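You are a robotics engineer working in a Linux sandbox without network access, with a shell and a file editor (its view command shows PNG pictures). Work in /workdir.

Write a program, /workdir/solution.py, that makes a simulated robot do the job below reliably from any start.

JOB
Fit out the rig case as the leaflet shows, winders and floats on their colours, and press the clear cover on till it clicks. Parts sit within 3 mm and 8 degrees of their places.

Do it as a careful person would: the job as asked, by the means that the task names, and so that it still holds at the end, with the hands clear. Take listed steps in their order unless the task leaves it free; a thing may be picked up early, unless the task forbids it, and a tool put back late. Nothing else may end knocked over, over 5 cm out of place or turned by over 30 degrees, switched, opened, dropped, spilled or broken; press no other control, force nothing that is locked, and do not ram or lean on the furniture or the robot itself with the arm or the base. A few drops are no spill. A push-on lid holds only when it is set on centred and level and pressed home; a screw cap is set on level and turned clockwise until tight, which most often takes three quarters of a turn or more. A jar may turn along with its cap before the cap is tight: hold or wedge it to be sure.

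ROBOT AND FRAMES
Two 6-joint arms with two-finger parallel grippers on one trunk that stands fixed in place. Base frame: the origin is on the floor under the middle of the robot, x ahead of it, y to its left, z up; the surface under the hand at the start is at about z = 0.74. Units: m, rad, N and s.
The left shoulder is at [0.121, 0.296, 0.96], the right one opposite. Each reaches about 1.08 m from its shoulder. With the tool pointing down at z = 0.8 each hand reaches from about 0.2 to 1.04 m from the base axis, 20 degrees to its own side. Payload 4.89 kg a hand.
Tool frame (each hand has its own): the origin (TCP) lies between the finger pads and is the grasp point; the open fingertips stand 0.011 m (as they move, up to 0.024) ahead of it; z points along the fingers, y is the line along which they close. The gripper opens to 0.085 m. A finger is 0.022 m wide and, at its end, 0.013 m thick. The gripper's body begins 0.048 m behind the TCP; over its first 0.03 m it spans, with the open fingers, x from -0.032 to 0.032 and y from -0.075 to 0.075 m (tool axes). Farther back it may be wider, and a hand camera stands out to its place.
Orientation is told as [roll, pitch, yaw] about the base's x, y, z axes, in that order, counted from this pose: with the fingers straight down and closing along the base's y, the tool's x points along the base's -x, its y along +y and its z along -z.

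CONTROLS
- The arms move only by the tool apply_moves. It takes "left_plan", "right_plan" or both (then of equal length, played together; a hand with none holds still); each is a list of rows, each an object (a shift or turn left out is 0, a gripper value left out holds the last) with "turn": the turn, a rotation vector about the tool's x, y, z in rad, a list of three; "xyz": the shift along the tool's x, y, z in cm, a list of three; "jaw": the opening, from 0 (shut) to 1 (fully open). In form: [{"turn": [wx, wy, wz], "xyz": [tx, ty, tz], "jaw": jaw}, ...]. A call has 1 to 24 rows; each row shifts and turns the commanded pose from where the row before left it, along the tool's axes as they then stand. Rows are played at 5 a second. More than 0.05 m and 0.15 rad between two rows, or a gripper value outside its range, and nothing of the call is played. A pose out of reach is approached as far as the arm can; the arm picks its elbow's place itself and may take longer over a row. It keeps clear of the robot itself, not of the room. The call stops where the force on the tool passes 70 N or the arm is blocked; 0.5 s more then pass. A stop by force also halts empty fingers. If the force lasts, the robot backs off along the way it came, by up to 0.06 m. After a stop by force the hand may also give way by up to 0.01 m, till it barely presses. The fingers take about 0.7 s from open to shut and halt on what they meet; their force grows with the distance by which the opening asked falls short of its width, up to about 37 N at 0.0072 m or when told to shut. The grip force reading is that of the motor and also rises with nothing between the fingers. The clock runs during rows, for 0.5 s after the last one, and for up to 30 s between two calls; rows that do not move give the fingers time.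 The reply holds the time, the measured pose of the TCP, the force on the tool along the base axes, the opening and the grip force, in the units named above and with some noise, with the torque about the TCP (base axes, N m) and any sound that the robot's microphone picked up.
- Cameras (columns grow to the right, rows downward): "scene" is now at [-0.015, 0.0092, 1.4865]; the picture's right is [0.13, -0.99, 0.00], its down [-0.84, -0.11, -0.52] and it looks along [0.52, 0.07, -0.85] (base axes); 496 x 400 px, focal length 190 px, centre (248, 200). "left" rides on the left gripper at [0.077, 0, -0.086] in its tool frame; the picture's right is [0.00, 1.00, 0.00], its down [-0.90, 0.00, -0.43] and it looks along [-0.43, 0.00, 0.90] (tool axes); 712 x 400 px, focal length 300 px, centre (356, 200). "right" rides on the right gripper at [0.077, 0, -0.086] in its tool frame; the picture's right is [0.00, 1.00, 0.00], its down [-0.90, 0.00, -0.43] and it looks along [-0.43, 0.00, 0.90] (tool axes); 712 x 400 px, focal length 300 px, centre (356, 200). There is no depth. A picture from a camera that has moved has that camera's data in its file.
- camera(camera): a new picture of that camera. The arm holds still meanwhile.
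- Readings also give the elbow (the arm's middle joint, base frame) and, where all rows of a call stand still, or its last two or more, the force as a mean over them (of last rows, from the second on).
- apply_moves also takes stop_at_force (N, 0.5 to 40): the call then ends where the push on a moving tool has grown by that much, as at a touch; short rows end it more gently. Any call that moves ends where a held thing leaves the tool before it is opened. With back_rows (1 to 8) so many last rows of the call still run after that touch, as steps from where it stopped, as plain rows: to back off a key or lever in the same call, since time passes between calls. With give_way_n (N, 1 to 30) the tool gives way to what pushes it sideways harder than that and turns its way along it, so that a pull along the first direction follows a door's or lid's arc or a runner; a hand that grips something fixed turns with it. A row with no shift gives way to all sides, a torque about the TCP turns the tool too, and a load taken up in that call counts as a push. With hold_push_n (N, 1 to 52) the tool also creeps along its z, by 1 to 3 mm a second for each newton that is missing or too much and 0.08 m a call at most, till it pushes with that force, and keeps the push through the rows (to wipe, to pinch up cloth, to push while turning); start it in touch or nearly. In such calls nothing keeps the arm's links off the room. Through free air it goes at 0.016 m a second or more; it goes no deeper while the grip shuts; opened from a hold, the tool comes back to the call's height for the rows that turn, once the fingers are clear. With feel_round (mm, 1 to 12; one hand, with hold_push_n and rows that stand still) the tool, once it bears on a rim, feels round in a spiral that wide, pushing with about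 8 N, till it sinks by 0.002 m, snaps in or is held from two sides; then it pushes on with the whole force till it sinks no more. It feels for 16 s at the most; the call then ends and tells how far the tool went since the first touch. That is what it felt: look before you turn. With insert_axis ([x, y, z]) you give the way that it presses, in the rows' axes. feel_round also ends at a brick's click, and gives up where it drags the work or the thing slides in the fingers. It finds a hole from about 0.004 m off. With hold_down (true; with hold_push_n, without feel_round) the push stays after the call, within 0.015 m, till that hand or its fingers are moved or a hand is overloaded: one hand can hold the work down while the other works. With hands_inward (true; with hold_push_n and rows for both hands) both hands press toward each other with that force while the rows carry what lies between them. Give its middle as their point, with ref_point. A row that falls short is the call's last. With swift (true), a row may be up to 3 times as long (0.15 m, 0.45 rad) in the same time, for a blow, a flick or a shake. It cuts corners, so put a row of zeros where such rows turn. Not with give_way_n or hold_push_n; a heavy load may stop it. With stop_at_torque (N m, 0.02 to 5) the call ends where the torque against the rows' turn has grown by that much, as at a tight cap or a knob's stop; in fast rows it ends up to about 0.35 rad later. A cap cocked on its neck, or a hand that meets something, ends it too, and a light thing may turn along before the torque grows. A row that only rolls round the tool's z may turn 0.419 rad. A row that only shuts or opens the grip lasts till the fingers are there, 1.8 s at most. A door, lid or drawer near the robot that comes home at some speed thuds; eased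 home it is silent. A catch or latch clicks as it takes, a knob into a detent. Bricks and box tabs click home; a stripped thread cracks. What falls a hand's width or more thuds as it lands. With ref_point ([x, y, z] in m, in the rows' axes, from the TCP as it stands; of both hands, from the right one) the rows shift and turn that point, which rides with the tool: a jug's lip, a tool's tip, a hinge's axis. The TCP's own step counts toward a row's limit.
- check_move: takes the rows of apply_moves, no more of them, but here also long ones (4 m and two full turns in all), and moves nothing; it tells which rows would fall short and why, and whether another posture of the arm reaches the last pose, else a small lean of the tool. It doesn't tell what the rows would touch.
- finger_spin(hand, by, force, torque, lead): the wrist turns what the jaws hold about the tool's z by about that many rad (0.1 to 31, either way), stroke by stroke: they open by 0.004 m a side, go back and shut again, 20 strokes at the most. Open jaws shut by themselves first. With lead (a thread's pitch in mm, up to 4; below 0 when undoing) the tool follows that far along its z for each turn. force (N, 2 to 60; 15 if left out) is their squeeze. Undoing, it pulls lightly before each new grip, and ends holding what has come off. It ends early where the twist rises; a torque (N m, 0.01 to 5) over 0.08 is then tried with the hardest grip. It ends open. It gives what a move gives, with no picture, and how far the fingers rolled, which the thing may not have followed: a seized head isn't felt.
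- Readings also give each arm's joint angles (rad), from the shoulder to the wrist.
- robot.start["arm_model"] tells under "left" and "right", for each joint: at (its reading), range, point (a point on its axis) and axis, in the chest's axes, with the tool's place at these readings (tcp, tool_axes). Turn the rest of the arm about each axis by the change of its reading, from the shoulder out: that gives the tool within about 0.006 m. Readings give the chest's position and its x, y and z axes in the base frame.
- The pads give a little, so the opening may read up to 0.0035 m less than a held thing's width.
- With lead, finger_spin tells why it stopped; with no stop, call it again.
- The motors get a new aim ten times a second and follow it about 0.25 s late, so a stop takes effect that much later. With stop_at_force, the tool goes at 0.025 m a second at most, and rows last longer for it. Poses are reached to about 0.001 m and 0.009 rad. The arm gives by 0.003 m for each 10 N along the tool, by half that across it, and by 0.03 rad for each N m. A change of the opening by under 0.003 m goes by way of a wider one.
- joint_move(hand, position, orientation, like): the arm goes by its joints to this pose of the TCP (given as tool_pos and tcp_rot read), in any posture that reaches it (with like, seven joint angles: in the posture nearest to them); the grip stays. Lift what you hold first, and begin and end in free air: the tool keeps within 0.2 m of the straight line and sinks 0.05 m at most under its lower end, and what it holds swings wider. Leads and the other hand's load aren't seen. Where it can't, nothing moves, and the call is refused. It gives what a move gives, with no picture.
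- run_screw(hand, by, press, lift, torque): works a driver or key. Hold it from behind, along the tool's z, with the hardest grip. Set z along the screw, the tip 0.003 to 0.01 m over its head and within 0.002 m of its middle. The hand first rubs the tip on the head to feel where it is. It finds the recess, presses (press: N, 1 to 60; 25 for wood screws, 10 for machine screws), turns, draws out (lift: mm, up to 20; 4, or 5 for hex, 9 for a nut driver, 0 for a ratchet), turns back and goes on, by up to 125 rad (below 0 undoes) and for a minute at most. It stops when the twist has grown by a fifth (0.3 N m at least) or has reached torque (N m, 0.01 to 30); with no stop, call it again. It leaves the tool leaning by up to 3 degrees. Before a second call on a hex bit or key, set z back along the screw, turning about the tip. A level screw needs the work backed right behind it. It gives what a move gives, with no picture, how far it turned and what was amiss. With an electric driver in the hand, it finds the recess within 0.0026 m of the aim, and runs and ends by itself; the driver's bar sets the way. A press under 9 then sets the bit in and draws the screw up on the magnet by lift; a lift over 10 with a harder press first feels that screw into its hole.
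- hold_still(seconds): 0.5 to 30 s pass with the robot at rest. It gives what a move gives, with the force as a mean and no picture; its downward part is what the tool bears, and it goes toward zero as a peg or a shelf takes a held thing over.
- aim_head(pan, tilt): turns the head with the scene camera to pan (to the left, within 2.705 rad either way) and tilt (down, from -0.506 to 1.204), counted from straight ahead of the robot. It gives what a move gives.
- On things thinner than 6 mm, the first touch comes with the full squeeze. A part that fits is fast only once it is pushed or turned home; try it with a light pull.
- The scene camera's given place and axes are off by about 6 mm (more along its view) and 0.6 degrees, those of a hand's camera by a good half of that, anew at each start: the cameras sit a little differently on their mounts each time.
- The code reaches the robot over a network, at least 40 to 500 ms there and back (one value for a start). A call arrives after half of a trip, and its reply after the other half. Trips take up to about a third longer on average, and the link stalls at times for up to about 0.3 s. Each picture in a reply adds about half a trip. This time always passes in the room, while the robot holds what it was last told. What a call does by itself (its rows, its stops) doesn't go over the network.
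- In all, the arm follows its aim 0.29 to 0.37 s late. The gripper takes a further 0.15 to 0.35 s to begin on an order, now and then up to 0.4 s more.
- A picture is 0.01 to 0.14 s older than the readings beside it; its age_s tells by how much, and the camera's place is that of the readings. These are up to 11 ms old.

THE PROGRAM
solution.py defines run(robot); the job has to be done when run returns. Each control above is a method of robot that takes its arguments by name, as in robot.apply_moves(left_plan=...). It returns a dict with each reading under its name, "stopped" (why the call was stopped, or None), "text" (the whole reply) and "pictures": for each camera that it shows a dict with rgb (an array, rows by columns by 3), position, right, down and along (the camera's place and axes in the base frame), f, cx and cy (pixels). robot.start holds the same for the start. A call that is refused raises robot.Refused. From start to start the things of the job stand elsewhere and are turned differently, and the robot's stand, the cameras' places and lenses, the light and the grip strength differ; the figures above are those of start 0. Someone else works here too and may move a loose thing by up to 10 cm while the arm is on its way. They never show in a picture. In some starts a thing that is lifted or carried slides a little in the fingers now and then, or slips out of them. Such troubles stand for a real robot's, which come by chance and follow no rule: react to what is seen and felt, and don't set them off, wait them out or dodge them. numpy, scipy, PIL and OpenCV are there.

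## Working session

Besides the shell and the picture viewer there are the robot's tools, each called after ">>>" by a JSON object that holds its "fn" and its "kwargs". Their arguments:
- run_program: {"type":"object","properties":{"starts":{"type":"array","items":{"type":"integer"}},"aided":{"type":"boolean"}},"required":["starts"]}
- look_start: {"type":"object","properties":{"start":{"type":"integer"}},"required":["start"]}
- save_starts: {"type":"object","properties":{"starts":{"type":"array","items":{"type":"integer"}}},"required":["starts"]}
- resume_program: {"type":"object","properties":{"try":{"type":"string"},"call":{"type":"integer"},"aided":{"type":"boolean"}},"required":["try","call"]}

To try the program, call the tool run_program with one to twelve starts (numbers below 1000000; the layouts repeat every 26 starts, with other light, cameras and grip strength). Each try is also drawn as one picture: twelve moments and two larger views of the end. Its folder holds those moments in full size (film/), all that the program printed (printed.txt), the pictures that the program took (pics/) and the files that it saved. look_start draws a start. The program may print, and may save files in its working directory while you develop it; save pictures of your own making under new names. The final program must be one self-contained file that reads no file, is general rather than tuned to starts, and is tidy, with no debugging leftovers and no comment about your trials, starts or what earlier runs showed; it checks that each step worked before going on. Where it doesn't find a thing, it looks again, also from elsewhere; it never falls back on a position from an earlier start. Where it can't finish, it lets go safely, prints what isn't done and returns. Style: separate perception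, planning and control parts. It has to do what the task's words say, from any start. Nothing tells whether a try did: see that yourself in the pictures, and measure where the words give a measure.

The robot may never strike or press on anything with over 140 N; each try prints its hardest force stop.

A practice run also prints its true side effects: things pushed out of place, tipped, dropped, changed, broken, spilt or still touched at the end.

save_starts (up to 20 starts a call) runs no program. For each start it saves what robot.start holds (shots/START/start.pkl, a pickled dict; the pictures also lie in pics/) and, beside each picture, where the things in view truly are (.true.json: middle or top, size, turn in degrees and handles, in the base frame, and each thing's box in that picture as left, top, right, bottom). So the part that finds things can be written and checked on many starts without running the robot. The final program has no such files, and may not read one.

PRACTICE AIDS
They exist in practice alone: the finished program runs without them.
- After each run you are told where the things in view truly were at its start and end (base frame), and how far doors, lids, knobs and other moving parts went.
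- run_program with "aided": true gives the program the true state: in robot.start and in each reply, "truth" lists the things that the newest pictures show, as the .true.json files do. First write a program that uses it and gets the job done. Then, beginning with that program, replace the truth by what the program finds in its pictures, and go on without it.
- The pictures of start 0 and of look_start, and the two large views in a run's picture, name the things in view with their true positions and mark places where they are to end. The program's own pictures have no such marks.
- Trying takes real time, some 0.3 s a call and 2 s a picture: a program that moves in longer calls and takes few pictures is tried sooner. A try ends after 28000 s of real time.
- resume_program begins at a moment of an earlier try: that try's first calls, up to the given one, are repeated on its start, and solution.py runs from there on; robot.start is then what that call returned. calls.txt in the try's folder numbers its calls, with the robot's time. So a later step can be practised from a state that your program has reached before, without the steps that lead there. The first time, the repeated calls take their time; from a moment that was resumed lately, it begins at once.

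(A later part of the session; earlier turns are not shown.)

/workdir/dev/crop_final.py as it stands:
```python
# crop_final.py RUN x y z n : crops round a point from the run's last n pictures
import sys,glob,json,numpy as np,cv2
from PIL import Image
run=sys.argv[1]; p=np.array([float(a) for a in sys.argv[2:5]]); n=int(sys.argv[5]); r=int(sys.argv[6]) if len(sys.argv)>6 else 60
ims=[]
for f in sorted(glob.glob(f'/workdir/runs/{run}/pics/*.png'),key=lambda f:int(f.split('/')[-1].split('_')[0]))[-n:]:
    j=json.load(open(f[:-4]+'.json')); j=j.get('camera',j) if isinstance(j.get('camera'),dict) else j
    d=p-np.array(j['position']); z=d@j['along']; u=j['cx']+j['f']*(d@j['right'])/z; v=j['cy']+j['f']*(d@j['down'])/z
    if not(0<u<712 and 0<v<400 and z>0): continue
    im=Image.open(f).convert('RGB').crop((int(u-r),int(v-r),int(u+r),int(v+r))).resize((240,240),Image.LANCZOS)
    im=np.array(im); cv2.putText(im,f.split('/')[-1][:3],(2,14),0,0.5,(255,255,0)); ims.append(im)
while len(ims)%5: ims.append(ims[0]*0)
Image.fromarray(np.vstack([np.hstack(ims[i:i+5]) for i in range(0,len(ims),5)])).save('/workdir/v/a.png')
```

View /workdir/v/a.png

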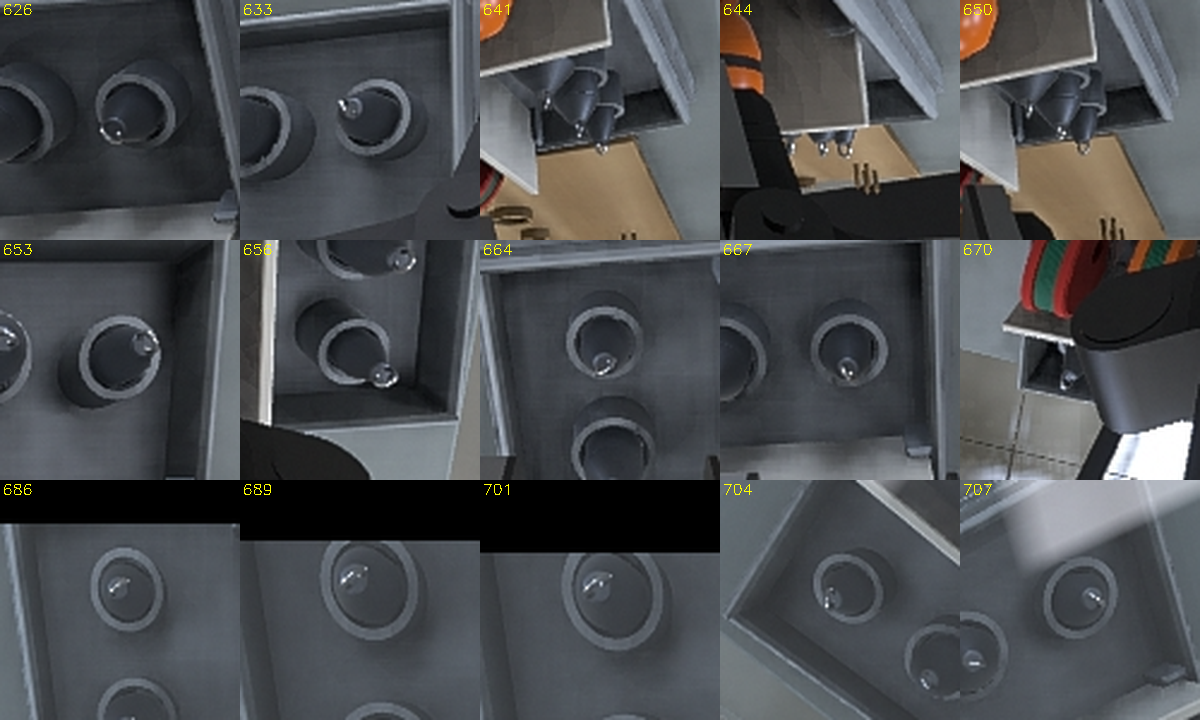

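>>> {"fn": "run_program", "kwargs": {"starts": [358,360,361,362,363,364,365,366]}}

```text
start 358: the program ran to its end; ended at 918 s after 530 calls; force stops 0; side effects: none; picture: runs/036_start358/film.png
truly, at the start (base frame, m): rig case middle [0.431, -0.17, 0.752], turned 79.0 degrees; long divider middle [0.54, 0.195, 0.77], turned -90.0 degrees; short divider middle [0.415, 0.265, 0.77], turned -90.0 degrees; red rig winder middle [0.733, 0.128, 0.766], turned 92.0 degrees; orange rig winder middle [0.731, 0.071, 0.766], turned 43.0 degrees; yellow rig winder middle [0.455, 0.289, 0.775], turned -48.0 degrees; green rig winder middle [0.527, 0.384, 0.766], turned -130.0 degrees; blue rig winder middle [0.722, 0.192, 0.766], turned -77.0 degrees; spare hook tub middle [0.444, 0.193, 0.766], turned -112.0 degrees; small sinker middle [0.564, 0.07, 0.767], turned -169.0 degrees; large sinker middle [0.396, 0.038, 0.771], turned 59.0 degrees; orange float middle [0.734, 0.3, 0.767], turned -120.0 degrees; white float middle [0.584, 0.161, 0.776], turned -165.0 degrees; clear cover middle [0.651, -0.148, 0.782], turned -96.0 degrees; case parts board middle [0.52, 0.195, 0.753], turned -90.0 degrees; red beaded hook middle [0.609, -0.462, 0.756], turned -76.0 degrees
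truly, at the end (base frame, m): rig case middle [0.433, -0.167, 0.752], turned 79.0 degrees; long divider middle [0.433, -0.167, 0.766], turned -101.0 degrees; short divider middle [0.472, -0.156, 0.766], turned -11.0 degrees; red rig winder middle [0.379, -0.255, 0.771], turned 79.0 degrees; orange rig winder middle [0.386, -0.221, 0.771], turned 79.0 degrees; yellow rig winder middle [0.392, -0.189, 0.771], turned -101.0 degrees; green rig winder middle [0.399, -0.155, 0.771], turned -102.0 degrees; blue rig winder middle [0.406, -0.121, 0.771], turned -101.0 degrees; spare hook tub middle [0.415, -0.074, 0.762], turned -117.0 degrees; small sinker middle [0.453, -0.266, 0.763], turned 174.0 degrees; medium sinker middle [0.46, -0.229, 0.765], turned -68.0 degrees; large sinker middle [0.468, -0.189, 0.767], turned 28.0 degrees; orange float middle [0.481, -0.125, 0.772], turned 141.0 degrees; white float middle [0.489, -0.084, 0.772], turned 158.0 degrees; clear cover middle [0.433, -0.167, 0.794], turned -102.0 degrees
short divider: it slipped out of the fingers
The rig case is fitted out and closed.

start 360: the program ran to its end; ended at 1139 s after 628 calls; force stops 0; side effects: none; picture: runs/036_start360/film.png
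truly, at the start (base frame, m): rig case middle [0.296, -0.305, 0.752], turned -85.0 degrees; long divider middle [0.39, 0.045, 0.77], turned -90.0 degrees; short divider middle [0.265, 0.115, 0.77], turned -90.0 degrees; red rig winder middle [0.579, 0.172, 0.766], turned -39.0 degrees; orange rig winder middle [0.418, -0.121, 0.775], turned -3.0 degrees; yellow rig winder middle [0.531, 0.03, 0.766], turned -75.0 degrees; green rig winder middle [0.536, -0.024, 0.766], turned 129.0 degrees; blue rig winder middle [0.562, -0.081, 0.748], turned -157.0 degrees; spare hook tub middle [0.183, 0.082, 0.757], turned -46.0 degrees; small sinker middle [0.279, 0.181, 0.767], turned -143.0 degrees; medium sinker middle [0.422, 0.105, 0.769], turned -31.0 degrees; large sinker middle [0.309, 0.081, 0.771], turned 71.0 degrees; orange float middle [0.393, 0.211, 0.776], turned 65.0 degrees; white float middle [0.353, 0.125, 0.776], turned -45.0 degrees; clear cover middle [0.485, -0.29, 0.782], turned -90.0 degrees; case leaflet middle [0.689, -0.121, 0.873], turned -86.0 degrees
truly, at the end (base frame, m): rig case middle [0.296, -0.307, 0.752], turned -85.0 degrees; long divider middle [0.296, -0.307, 0.766], turned -85.0 degrees; short divider middle [0.262, -0.328, 0.766], turned -175.0 degrees; red rig winder middle [0.322, -0.207, 0.771], turned -85.0 degrees; orange rig winder middle [0.326, -0.241, 0.771], turned 96.0 degrees; yellow rig winder middle [0.33, -0.274, 0.771], turned -84.0 degrees; green rig winder middle [0.332, -0.309, 0.771], turned -84.0 degrees; blue rig winder middle [0.336, -0.342, 0.771], turned -85.0 degrees; spare hook tub middle [0.341, -0.391, 0.762], turned -71.0 degrees; small sinker middle [0.249, -0.218, 0.763], turned -178.0 degrees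; medium sinker middle [0.253, -0.254, 0.765], turned -96.0 degrees; large sinker middle [0.257, -0.296, 0.767], turned 38.0 degrees; orange float middle [0.263, -0.36, 0.772], turned -4.0 degrees; white float middle [0.267, -0.402, 0.772], turned -128.0 degrees; clear cover middle [0.296, -0.307, 0.794], turned -84.0 degrees
short divider: it slipped out of the fingers
green winder: it slipped out of the fingers
The rig case is fitted out and closed.

start 361: the program ran to its end; ended at 1183 s after 786 calls; force stops 0; side effects: case orange on the floor; picture: runs/036_start361/film.png
truly, at the start (base frame, m): rig case middle [0.435, -0.229, 0.752], turned 77.0 degrees; long divider middle [0.53, 0.15, 0.77], turned -92.0 degrees; short divider middle [0.408, 0.225, 0.77], turned -92.0 degrees; red rig winder middle [0.783, 0.065, 0.766], turned 82.0 degrees; orange rig winder middle [0.634, -0.007, 0.775], turned -73.0 degrees; yellow rig winder middle [0.452, 0.301, 0.775], turned 4.0 degrees; green rig winder middle [0.374, 0.219, 0.775], turned -22.0 degrees; blue rig winder middle [0.396, 0.306, 0.775], turned -112.0 degrees; spare hook tub middle [0.376, 0.008, 0.766], turned -2.0 degrees; small sinker middle [0.381, 0.126, 0.767], turned 29.0 degrees; medium sinker middle [0.538, -0.012, 0.769], turned 170.0 degrees; large sinker middle [0.638, 0.043, 0.771], turned 1.0 degrees; orange float middle [0.725, -0.084, 0.767], turned -128.0 degrees; white float middle [0.701, 0.151, 0.767], turned 0.0 degrees; clear cover middle [0.673, -0.252, 0.782], turned -93.0 degrees; case parts board middle [0.51, 0.151, 0.753], turned -92.0 degrees
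truly, at the end (base frame, m): rig case middle [0.432, -0.228, 0.752], turned 76.0 degrees; long divider middle [0.432, -0.228, 0.766], turned -104.0 degrees; short divider middle [0.471, -0.22, 0.766], turned 166.0 degrees; red rig winder middle [0.374, -0.314, 0.771], turned 76.0 degrees; yellow rig winder middle [0.39, -0.248, 0.771], turned -104.0 degrees; green rig winder middle [0.399, -0.215, 0.771], turned -104.0 degrees; blue rig winder middle [0.407, -0.181, 0.771], turned -104.0 degrees; spare hook tub middle [0.418, -0.134, 0.762], turned -8.0 degrees; small sinker middle [0.446, -0.328, 0.763], turned -3.0 degrees; medium sinker middle [0.455, -0.292, 0.765], turned 109.0 degrees; large sinker middle [0.465, -0.252, 0.767], turned -42.0 degrees; orange float middle [0.481, -0.189, 0.772], turned 154.0 degrees; white float middle [0.491, -0.149, 0.772], turned -37.0 degrees; clear cover middle [0.673, -0.252, 0.782], turned -93.0 degrees
long divider: it slipped out of the fingers
orange winder: it slipped out of the fingers
orange winder: it can't be found
orange winder: it can't be found
orange winder: it can't be found
Not in place: orange winder, cover

start 362: the program ran to its end; ended at 1052 s after 558 calls; force stops 0; side effects: none; picture: runs/036_start362/film.png
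truly, at the start (base frame, m): rig case middle [0.345, -0.297, 0.752], turned 80.0 degrees; long divider middle [0.44, 0.095, 0.77], turned -90.0 degrees; short divider middle [0.315, 0.165, 0.77], turned -90.0 degrees; red rig winder middle [0.394, 0.207, 0.775], turned 116.0 degrees; orange rig winder middle [0.496, -0.12, 0.748], turned 32.0 degrees; yellow rig winder middle [0.496, 0.258, 0.775], turned -35.0 degrees; green rig winder middle [0.302, 0.243, 0.775], turned -166.0 degrees; blue rig winder middle [0.47, 0.148, 0.775], turned -3.0 degrees; spare hook tub middle [0.282, -0.033, 0.766], turned 30.0 degrees; small sinker middle [0.637, 0.162, 0.758], turned 13.0 degrees; medium sinker middle [0.381, 0.072, 0.769], turned 102.0 degrees; large sinker middle [0.59, 0.135, 0.751], turned 91.0 degrees; orange float middle [0.621, -0.021, 0.767], turned 144.0 degrees; white float middle [0.248, 0.082, 0.767], turned -151.0 degrees; clear cover middle [0.547, -0.285, 0.782], turned -97.0 degrees; case leaflet middle [0.773, -0.106, 0.873], turned -94.0 degrees
truly, at the end (base frame, m): rig case middle [0.344, -0.296, 0.752], turned 80.0 degrees; long divider middle [0.344, -0.296, 0.766], turned -100.0 degrees; short divider middle [0.382, -0.285, 0.766], turned -10.0 degrees; red rig winder middle [0.291, -0.386, 0.771], turned 80.0 degrees; orange rig winder middle [0.297, -0.352, 0.771], turned 80.0 degrees; yellow rig winder middle [0.303, -0.318, 0.771], turned -100.0 degrees; green rig winder middle [0.309, -0.284, 0.771], turned -100.0 degrees; blue rig winder middle [0.315, -0.252, 0.771], turned -100.0 degrees; spare hook tub middle [0.322, -0.203, 0.762], turned 37.0 degrees; small sinker middle [0.365, -0.394, 0.763], turned -36.0 degrees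; medium sinker middle [0.372, -0.358, 0.765], turned 30.0 degrees; large sinker middle [0.379, -0.317, 0.767], turned 42.0 degrees; orange float middle [0.39, -0.253, 0.772], turned 71.0 degrees; white float middle [0.397, -0.212, 0.772], turned -157.0 degrees; clear cover middle [0.344, -0.296, 0.794], turned -100.0 degrees
The rig case is fitted out and closed.

start 363: the program ran to its end; ended at 2491 s after 1545 calls; force stops 0; side effects: none; picture: runs/036_start363/film.png
truly, at the start (base frame, m): rig case middle [0.418, -0.214, 0.752], turned 94.0 degrees; long divider middle [0.54, 0.195, 0.77], turned -90.0 degrees; short divider middle [0.415, 0.265, 0.77], turned -90.0 degrees; red rig winder middle [0.453, 0.101, 0.775], turned 0.0 degrees; orange rig winder middle [0.453, 0.348, 0.775], turned -102.0 degrees; yellow rig winder middle [0.713, 0.129, 0.766], turned 101.0 degrees; green rig winder middle [0.776, 0.283, 0.766], turned -124.0 degrees; blue rig winder middle [0.722, 0.036, 0.766], turned -34.0 degrees; spare hook tub middle [0.35, 0.07, 0.757], turned -91.0 degrees; small sinker middle [0.701, 0.17, 0.758], turned -121.0 degrees; medium sinker middle [0.739, 0.229, 0.76], turned -9.0 degrees; large sinker middle [0.442, 0.172, 0.771], turned 103.0 degrees; orange float middle [0.47, -0.044, 0.767], turned 110.0 degrees; white float middle [0.7, 0.32, 0.767], turned 164.0 degrees; clear cover middle [0.647, -0.155, 0.782], turned -93.0 degrees; yellow beaded hook middle [0.427, -0.458, 0.756], turned -82.0 degrees
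truly, at the end (base frame, m): rig case middle [0.413, -0.213, 0.752], turned 96.0 degrees; long divider middle [0.413, -0.213, 0.766], turned -84.0 degrees; short divider middle [0.446, -0.191, 0.766], turned -174.0 degrees; red rig winder middle [0.387, -0.313, 0.771], turned -84.0 degrees; orange rig winder middle [0.384, -0.279, 0.771], turned -84.0 degrees; yellow rig winder middle [0.38, -0.245, 0.771], turned 96.0 degrees; green rig winder middle [0.376, -0.212, 0.771], turned -84.0 degrees; blue rig winder middle [0.373, -0.178, 0.771], turned -84.0 degrees; spare hook tub middle [0.368, -0.13, 0.762], turned -59.0 degrees; small sinker middle [0.461, -0.301, 0.763], turned -178.0 degrees; medium sinker middle [0.456, -0.264, 0.765], turned -95.0 degrees; large sinker middle [0.461, -0.098, 0.77], turned 105.0 degrees; orange float middle [0.445, -0.159, 0.772], turned -163.0 degrees; white float middle [0.44, -0.119, 0.773], turned -114.0 degrees; clear cover middle [0.647, -0.155, 0.782], turned -93.0 degrees
large sinker: it slipped out of the fingers
large sinker: it can't be found
orange float: it slipped out of the fingers
white float: it isn't in its place
white float: the fingers touched something on the way down
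white float: it can't be found
large sinker: the grip had the wrong width
large sinker: it can't be found
white float: the fingers touched something on the way down
white float: the fingers touched something on the way down
white float: the fingers touched something on the way down
white float: it isn't in its place
white float: it isn't in its place
large sinker: it can't be found
Not in place: large sinker, cover

start 364: the program ran to its end; ended at 1061 s after 557 calls; force stops 0; side effects: none; picture: runs/036_start364/film.png
truly, at the start (base frame, m): rig case middle [0.329, -0.082, 0.752], turned -92.0 degrees; long divider middle [0.44, 0.245, 0.77], turned -90.0 degrees; short divider middle [0.315, 0.315, 0.77], turned -90.0 degrees; red rig winder middle [0.474, 0.18, 0.775], turned -166.0 degrees; orange rig winder middle [0.318, 0.199, 0.775], turned -172.0 degrees; yellow rig winder middle [0.623, 0.138, 0.766], turned 136.0 degrees; green rig winder middle [0.253, 0.295, 0.766], turned -179.0 degrees; blue rig winder middle [0.527, 0.404, 0.775], turned 24.0 degrees; spare hook tub middle [0.504, 0.077, 0.766], turned 20.0 degrees; medium sinker middle [0.248, 0.216, 0.76], turned 73.0 degrees; large sinker middle [0.377, 0.344, 0.771], turned 43.0 degrees; orange float middle [0.376, 0.231, 0.776], turned 179.0 degrees; white float middle [0.465, 0.44, 0.767], turned 144.0 degrees; clear cover middle [0.52, -0.098, 0.782], turned -97.0 degrees; case parts board middle [0.42, 0.245, 0.753], turned -90.0 degrees; case leaflet middle [0.778, 0.092, 0.873], turned -93.0 degrees
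truly, at the end (base frame, m): rig case middle [0.328, -0.08, 0.752], turned -91.0 degrees; long divider middle [0.328, -0.08, 0.766], turned -91.0 degrees; short divider middle [0.293, -0.097, 0.766], turned 179.0 degrees; red rig winder middle [0.365, 0.016, 0.771], turned 89.0 degrees; orange rig winder middle [0.365, -0.018, 0.771], turned 89.0 degrees; yellow rig winder middle [0.364, -0.052, 0.771], turned 89.0 degrees; green rig winder middle [0.363, -0.086, 0.771], turned 89.0 degrees; blue rig winder middle [0.363, -0.119, 0.771], turned -91.0 degrees; spare hook tub middle [0.362, -0.167, 0.762], turned 27.0 degrees; small sinker middle [0.292, 0.014, 0.763], turned -147.0 degrees; medium sinker middle [0.291, -0.023, 0.765], turned 99.0 degrees; large sinker middle [0.29, -0.064, 0.767], turned 34.0 degrees; orange float middle [0.289, -0.129, 0.772], turned -146.0 degrees; white float middle [0.288, -0.17, 0.772], turned 77.0 degrees; clear cover middle [0.328, -0.08, 0.794], turned -91.0 degrees
cover: it slipped out of the fingers
The rig case is fitted out and closed.

start 365: the program ran to its end; ended at 1175 s after 655 calls; force stops 0; side effects: none; picture: runs/036_start365/film.png
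truly, at the start (base frame, m): rig case middle [0.363, -0.13, 0.752], turned -87.0 degrees; long divider middle [0.44, 0.245, 0.77], turned -90.0 degrees; short divider middle [0.315, 0.315, 0.77], turned -90.0 degrees; red rig winder middle [0.309, 0.027, 0.748], turned -5.0 degrees; orange rig winder middle [0.558, 0.316, 0.775], turned 36.0 degrees; yellow rig winder middle [0.336, 0.406, 0.775], turned -176.0 degrees; green rig winder middle [0.499, 0.056, 0.767], turned 76.0 degrees; blue rig winder middle [0.244, 0.151, 0.766], turned 172.0 degrees; spare hook tub middle [0.678, 0.348, 0.757], turned -160.0 degrees; medium sinker middle [0.594, 0.414, 0.76], turned 131.0 degrees; large sinker middle [0.302, 0.115, 0.771], turned -57.0 degrees; orange float middle [0.489, 0.156, 0.776], turned 7.0 degrees; white float middle [0.594, 0.144, 0.767], turned 122.0 degrees; clear cover middle [0.535, -0.09, 0.782], turned -90.0 degrees; case leaflet middle [0.739, 0.027, 0.873], turned -89.0 degrees; case parts board middle [0.42, 0.245, 0.753], turned -90.0 degrees
truly, at the end (base frame, m): rig case middle [0.362, -0.13, 0.752], turned -87.0 degrees; long divider middle [0.362, -0.13, 0.766], turned -87.0 degrees; short divider middle [0.328, -0.15, 0.766], turned -177.0 degrees; red rig winder middle [0.394, -0.032, 0.771], turned -88.0 degrees; orange rig winder middle [0.396, -0.066, 0.771], turned 93.0 degrees; yellow rig winder middle [0.398, -0.1, 0.771], turned -87.0 degrees; green rig winder middle [0.398, -0.134, 0.771], turned 93.0 degrees; blue rig winder middle [0.4, -0.168, 0.771], turned -87.0 degrees; spare hook tub middle [0.403, -0.215, 0.762], turned 158.0 degrees; small sinker middle [0.32, -0.039, 0.763], turned -91.0 degrees; medium sinker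 middle [0.322, -0.076, 0.765], turned 37.0 degrees; large sinker middle [0.324, -0.117, 0.767], turned -87.0 degrees; orange float middle [0.326, -0.181, 0.772], turned -66.0 degrees; white float middle [0.329, -0.224, 0.772], turned 78.0 degrees; clear cover middle [0.362, -0.13, 0.794], turned -87.0 degrees
short divider: it slipped out of the fingers
The rig case is fitted out and closed.

start 366: the program ran to its end; ended at 1216 s after 610 calls; force stops 0; side effects: none; picture: runs/036_start366/film.png
truly, at the start (base frame, m): rig case middle [0.272, -0.248, 0.752], turned -89.0 degrees; long divider middle [0.39, 0.095, 0.77], turned -90.0 degrees; short divider middle [0.265, 0.165, 0.77], turned -90.0 degrees; red rig winder middle [0.208, 0.173, 0.766], turned -108.0 degrees; orange rig winder middle [0.576, -0.021, 0.766], turned -53.0 degrees; yellow rig winder middle [0.526, -0.037, 0.766], turned 178.0 degrees; green rig winder middle [0.204, -0.029, 0.766], turned -1.0 degrees; blue rig winder middle [0.552, 0.051, 0.766], turned 25.0 degrees; spare hook tub middle [0.211, 0.091, 0.761], turned -176.0 degrees; small sinker middle [0.415, 0.241, 0.767], turned 153.0 degrees; medium sinker middle [0.251, -0.021, 0.769], turned -30.0 degrees; large sinker middle [0.595, 0.188, 0.762], turned -93.0 degrees; orange float middle [0.36, 0.202, 0.776], turned 94.0 degrees; white float middle [0.272, 0.043, 0.776], turned -48.0 degrees; clear cover middle [0.485, -0.253, 0.782], turned -102.0 degrees; case leaflet middle [0.732, -0.074, 0.873], turned -95.0 degrees
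truly, at the end (base frame, m): rig case middle [0.272, -0.247, 0.752], turned -89.0 degrees; long divider middle [0.272, -0.248, 0.766], turned -89.0 degrees; short divider middle [0.237, -0.266, 0.766], turned 1.0 degrees; red rig winder middle [0.306, -0.15, 0.771], turned -89.0 degrees; orange rig winder middle [0.307, -0.184, 0.771], turned -89.0 degrees; yellow rig winder middle [0.308, -0.218, 0.771], turned -89.0 degrees; green rig winder middle [0.308, -0.252, 0.771], turned 91.0 degrees; blue rig winder middle [0.308, -0.286, 0.771], turned -89.0 degrees; spare hook tub middle [0.31, -0.334, 0.762], turned -162.0 degrees; small sinker middle [0.233, -0.155, 0.763], turned 118.0 degrees; medium sinker middle [0.234, -0.192, 0.765], turned -24.0 degrees; large sinker middle [0.233, -0.233, 0.767], turned -144.0 degrees; orange float middle [0.235, -0.298, 0.772], turned 43.0 degrees; white float middle [0.235, -0.34, 0.772], turned -123.0 degrees; clear cover middle [0.272, -0.247, 0.794], turned -89.0 degrees
blue winder: it slipped out of the fingers
The rig case is fitted out and closed.
```

```bash
cd /workdir && cmp solution.py dev/final_035.py && cat src/f_hand.py
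```

```text
# ---------------------------------------------------------------- control: one hand

TRAVEL_HEIGHT = TABLE + 0.092
MOST_ROWS = 24


class Setback(Exception):
    """A step didn't work out; the job looks again and goes on from what it finds.

    It may name the hand and the tool pose that didn't serve."""

    def __init__(self, why, hand=None, tool=None):
        super().__init__(why)
        self.hand, self.tool = hand, tool


class Shortfall(Setback):
    """The arm didn't get as far as it was told to."""


class Obstruction(Setback):
    """The fingers met something that wasn't known to be there."""


class NoClick(Setback):
    """The cover was pressed on and didn't snap."""


def rows_through(start, poses):
    """The rows that lead the tool from the start through these poses."""
    steps = [a.inverse() @ b for a, b in zip([start] + poses, poses)]
    return [{"xyz": (100 * step.p).tolist(), "turn": turn_vector(step.R).tolist()} for step in steps]


def straight(start, shift, step):
    count = max(1, int(np.ceil(np.linalg.norm(shift) / step)))
    return [start.shifted(shift * (k + 1) / count) for k in range(count)]


class Aim:
    """The pose that the robot is told to hold. The arm misses it a little, so it is estimated (Kalman)."""

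    def __init__(self, tool):
        self.pose, self.spread = tool, np.diag([1 * MM] * 3 + [0.003] * 3) ** 2

    def move(self, pose):
        """Rows are relative, so an error in the turn carries over into the place."""
        carry = np.eye(6)
        carry[:3, 3:] = np.cross(pose.p - self.pose.p, np.eye(3))
        self.pose = pose
        self.spread = carry @ self.spread @ carry.T + np.diag([0.05 * MM] * 3 + [1e-4] * 3) ** 2

    def halt(self, tool, way):
        """A touch ended a straight move along this way where the tool now is."""
        self.move(self.pose.shifted(way * np.dot(tool.p - self.pose.p, way)))
        self.spread[:3, :3] += np.outer(way, way) * MM ** 2

    def observe(self, tool, scatter):
        miss = self.pose.step_to(tool)
        if np.linalg.norm(miss[:3]) > 6 * MM or np.linalg.norm(miss[3:]) > 0.03:
            self.spread = self.spread + np.diag([5 * MM] * 3 + [0.02] * 3) ** 2
        gain = self.spread @ np.linalg.inv(self.spread + np.diag([scatter] * 3 + [0.0025] * 3) ** 2)
        self.pose = self.pose.nudged(gain @ miss)
        self.spread = self.spread - gain @ self.spread


class Hand:
    """An arm with its gripper and camera. The hands share one dict of the latest readings."""

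    def __init__(self, robot, name, readings):
        self.robot, self.name, self.readings = robot, name, readings
        chest = Pose(readings["chest position"], np.array(readings["chest axes"]).T)
        self.arm = Kinematics(readings["arm_model"][name], chest)
        self.camera = Camera(readings["pictures"][name], self.tool)
        self.side = 1 if name == "left" else -1
        self.aim = Aim(self.tool)
        self.load, self.load_width = np.zeros((0, 3)), 0.0
        self.skyline = Terrain([])
        self.sounds = []
        self.parked = False

    def read(self, what):
        return np.array(self.readings[f"{self.name}_{what}"])

    @property
    def tool(self):
        return Pose(self.read("tool_pos"), Rotation.from_euler("xyz", self.read("tcp_rot")).as_matrix() @ TOOL_DOWN)

    @property
    def opening(self):
        return float(self.read("gripper_width"))

    @property
    def holding(self):
        return self.opening > 0.6 * self.load_width > 0

    def look(self):
        return View(self.robot.camera(camera=self.name)["pictures"][self.name], self.camera, self.tool, self.opening)

    def play(self, rows, **options):
        """Play the rows; returns why the robot stopped short, if it did."""
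        self.parked = False
        for first in range(0, len(rows), MOST_ROWS):
            reply = self.robot.apply_moves(**{f"{self.name}_plan": rows[first:first + MOST_ROWS]}, **options)
            self.readings.update(reply)
            self.sounds.append(str(reply.get("heard")))
            if reply["stopped"] or "out of reach" in reply["text"]:
                return reply["stopped"] or "out of reach"
        return None

    def move(self, poses, rest, **options):
        """Lead the tool through the poses; False if a touch that was asked for ended that."""
        start = self.aim.pose
        stopped = self.play(rows_through(start, poses) + [{}] * rest, **options)
        if not stopped:
            self.aim.move(poses[-1])
            self.aim.observe(self.tool, 0.6 * MM + 0.025 * np.linalg.norm(poses[-1].p - ([start] + poses)[-2].p))
        elif "as much as was asked" in stopped:
            self.aim.halt(self.tool, unit(poses[-1].p - start.p))
        else:
            self.aim = Aim(self.tool)
        if self.load_width and (not self.holding or "left the tool" in (stopped or "")):
            raise Setback("it slipped out of the fingers")
        if stopped == "out of reach":
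            raise Shortfall(f"the {self.name} arm fell short of its way")
        if stopped and "as much as was asked" not in stopped:
            raise Setback(f"the {self.name} hand was stopped on its way")
        return not stopped

    def shift(self, step):
        """Make a short move through free air: a shift and a turn."""
        count = int(max(np.linalg.norm(step[:3]) / 0.008, np.linalg.norm(step[3:]) / 0.05)) + 1
        self.move([self.aim.pose.nudged(step * (k + 1) / count) for k in range(count)], 1)

    def line_up(self, goal, tolerance=0.4 * MM):
        """Bring the tool exactly over the goal, going by its readings."""
        for _ in range(3):
            miss = self.tool.step_to(goal) * [1, 1, 0, 1, 1, 1]
            if np.linalg.norm(miss[:3]) < tolerance and abs(miss[5]) < 8 * tolerance and np.linalg.norm(miss[3:]) < 0.015:
                return
            self.shift(miss)

    def lower(self, height, force, step):
        """Go straight down to this height, ever slower; False if a touch ended that."""
        poses, drop = [self.aim.pose], self.aim.pose.p[2] - height
        while drop > 0.1 * MM:
            row = min(drop, np.clip((drop - 0.015) / 4, step, 5 * MM))
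            poses.append(poses[-1].shifted(-row * UP))
            drop -= row
        return len(poses) == 1 or self.move(poses[1:], 0, stop_at_force=force)

    def descend(self, goal, force, step):
        """Go over the goal and down to it; False if a touch ended that."""
        miss = self.aim.pose.step_to(goal) * [1, 1, 0, 1, 1, 1]
        if np.linalg.norm(miss[:3]) > 0.5 * MM or np.linalg.norm(miss[3:]) > 0.005:
            self.shift(miss)
        return self.lower(goal.p[2], force, step)

    def lift(self, height):
        self.shift(np.r_[height * UP, 0, 0, 0])

    def wipe(self, shift, force):
        """Move sideways while pressing down lightly."""
        self.play(rows_through(self.aim.pose, straight(self.aim.pose, shift, 2 * MM)) + [{}], hold_push_n=force)
        self.aim = Aim(self.tool)

    def back_off(self, opening):
        """Open the fingers and draw them back the way they point."""
        self.load, self.load_width = np.zeros((0, 3)), 0.0
        self.set_opening(opening)
        self.move(straight(self.aim.pose, -0.07 * self.tool.axis, 0.012), 0)

    def set_opening(self, opening):
        self.play([{"jaw": float(np.clip(opening / FULL_OPENING, 0, 1))}, {}])

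    def let_go(self, opening):
        self.load, self.load_width = np.zeros((0, 3)), 0.0
        self.set_opening(opening)
        self.rise()

    def raised(self, pose):
        """The pose, lifted if need be till hand and load pass over everything."""
        lowest = pose.outward(np.vstack([hand_corners(0.02), self.load]))[:, 2].min()
        return pose.shifted(max(0.0, TRAVEL_HEIGHT - lowest) * UP)

    def rise(self):
        shift = self.raised(self.aim.pose).p - self.aim.pose.p
        if shift[2] > 3 * MM:
            self.move(straight(self.aim.pose, shift, 0.012), 0)

    def route(self, waypoints):
        """Poses at travel height from where the hand is over each of the waypoints; gently with a load."""
        poses, joints = [self.raised(self.aim.pose)], self.read("joint angles")[self.arm.live]
        step = 0.028 if self.load_width else 0.045
        for waypoint in map(self.raised, waypoints):
            poses += map(self.raised, self.arm.path(poses[-1], joints, waypoint, step))
            joints = self.arm.inverse([waypoint])[0][0]
        return self.vaulted(poses, step)

    def vaulted(self, poses, step):
        """The route, led over the tall things if it comes near them: straight up, across and straight down."""
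        girth = np.vstack([hand_corners(self.opening), self.load, [0, 0, -0.3]])
        lifts = [self.skyline.lift_over(pose.outward(girth)) for pose in poses]
        height = max((pose.p[2] + lift for pose, lift in zip(poses, lifts) if lift > 0), default=0)
        if not height:
            return poses
        high = [pose.shifted(max(0, height - pose.p[2]) * UP) for pose in poses]
        return (poses[:1] + straight(poses[0], high[0].p - poses[0].p, step)
                + high + high[-1:] + straight(high[-1], poses[-1].p - high[-1].p, step))

    def in_reach(self, poses):
        """Whether the robot itself finds these poses within reach, in this order."""
        picked = np.unique(np.linspace(0, len(poses) - 1, MOST_ROWS).round().astype(int))
        rows = rows_through(self.aim.pose, [poses[k] for k in picked])
        try:
            return "every row is in reach" in self.robot.check_move(**{f"{self.name}_plan": rows})["text"]
        except self.robot.Refused:
            return False

    def ways_to(self, goal):
        """Checked routes to over the goal: straight, or else bent away from the robot."""
        if self.arm.inverse([self.raised(goal)])[1][0] < 0.03:
            return
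        middle = (self.tool.p + goal.p) / 2
        detour = Pose([max(middle[0], 0.42), middle[1], max(middle[2], 0.9)], TOOL_DOWN)
        outward = self.tool.shifted([0.1, 0, 0])
        for waypoints in ([goal], [detour, goal], [outward, detour, goal]):
            poses = self.route(waypoints)
            yield poses[1:] if self.in_reach(poses + [goal.shifted([-2 * MM, 0, -3 * MM])]) else None

    def can_reach(self, goal):
        return any(self.ways_to(goal))

    def travel(self, goal):
        """Go up and across to over the goal; False if there is no way."""
        for tried in range(3):
            try:
                self.rise()
                poses = next(filter(None, itertools.islice(self.ways_to(goal), tried, None)), None)
                if poses is not None:
                    self.move(poses, 2)
                return poses is not None
            except Shortfall:
                pass
        return False

    def park(self):
        if not self.parked:
            self.parked = self.travel(Pose([0.4, 0.38 * self.side, 1.4], TOOL_DOWN))
```

View /workdir/runs/036_start361/film.png

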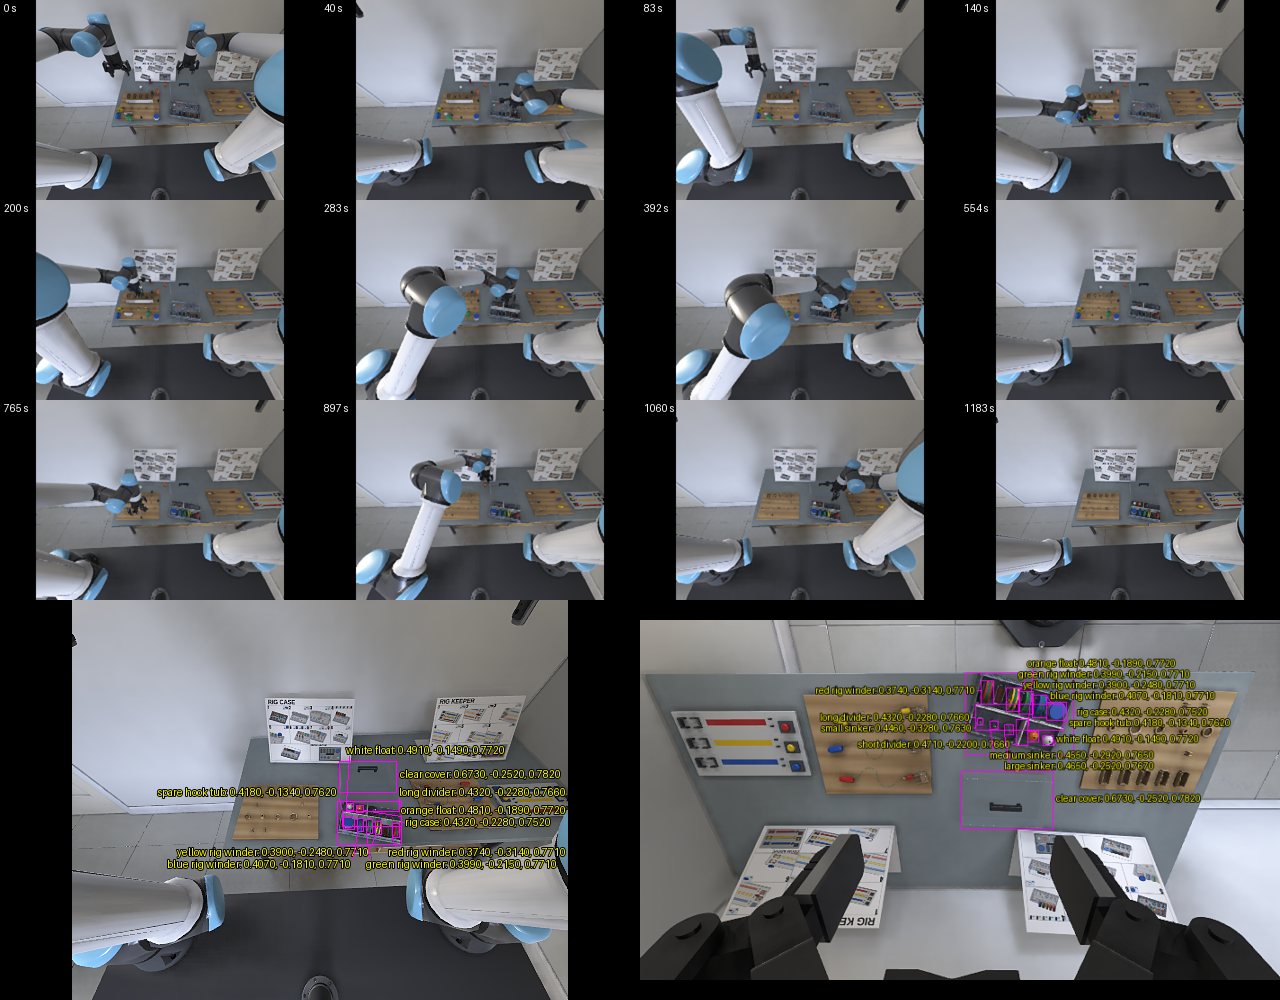

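```bash
cd /workdir && cat dev/t_drops.py; head -5 runs/036_start361/calls.txt; grep -v "apply_moves$\|camera$\|check_move$" runs/036_start361/calls.txt | cut -c1-200 | head -20; echo; grep -v "apply_moves$\|camera$\|check_move$" runs/036_start363/calls.txt | cut -c1-200 | head; python3 dev/crop_final.py 036_start363 0.45 -0.11 0.765 120 70
```

```text
import glob,re,os,collections
import numpy as np
rows=[]
for f in sorted(glob.glob('/workdir/runs/0[23]*/log.txt')):
    run=f.split('/')[-2]
    if run[:3] in ('020','025','026','028'): continue
    T=open(f).read().split('\n'); case=None; g=None
    num=lambda s:np.array([float(x) for x in s.split()])
    for k,l in enumerate(T):
        m=re.search(r'case case \S+ at \[([^]]*)\] tilt \S+ yaw (\S+)',l)
        if m: case=(num(m.group(1)),np.radians(float(m.group(2))))
        m=re.search(r'gripped (.*) 0.00 at \[([^]]*)\]',l)
        if m: g=num(m.group(2))
        m=re.search(r'lost (.*) 0.00 at \[([^]]*)\].*err \[([^]]*)\] true tilt (\d+)',l)
        if m and case:
            name=m.group(1); at=num(m.group(2)); p=at-num(m.group(3))
            for l2 in T[k+1:]:
                m2=re.search(r'(examine|sighted) '+name+r' \S+ at \[([^]]*)\].*err \[([^]]*)\] true tilt (\d+)',l2)
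                if m2: p=num(m2.group(2))-num(m2.group(3)); break
            d=p-case[0]; c,s=np.cos(case[1]),np.sin(case[1]); x,y=c*d[0]+s*d[1],-s*d[0]+c*d[1]
            inside=abs(x)<125 and abs(y)<77
            end=[l for l in T if l.startswith('Not in place')]
            rows.append((run,name,inside,p,np.hypot(*(p-g)[:2]),np.hypot(*(at-g)[:2]),bool(end and name in end[0]),(round(x),round(y))))
print(len(rows),len(set(glob.glob('/workdir/runs/0[23]*/log.txt'))))
for r in rows:
    if r[2] or r[6]: print(r[0],r[1],'IN' if r[2] else '',r[7],r[3].round(),'moved',round(r[4]),'hand',round(r[5]),'FAILED' if r[6] else '')
print(np.histogram([r[5] for r in rows],[0,5,50,100,200,300,1000])[0])
1 0.2 s check_move
2 3.1 s apply_moves
3 3.2 s check_move
4 5.2 s apply_moves
5 5.2 s camera
```

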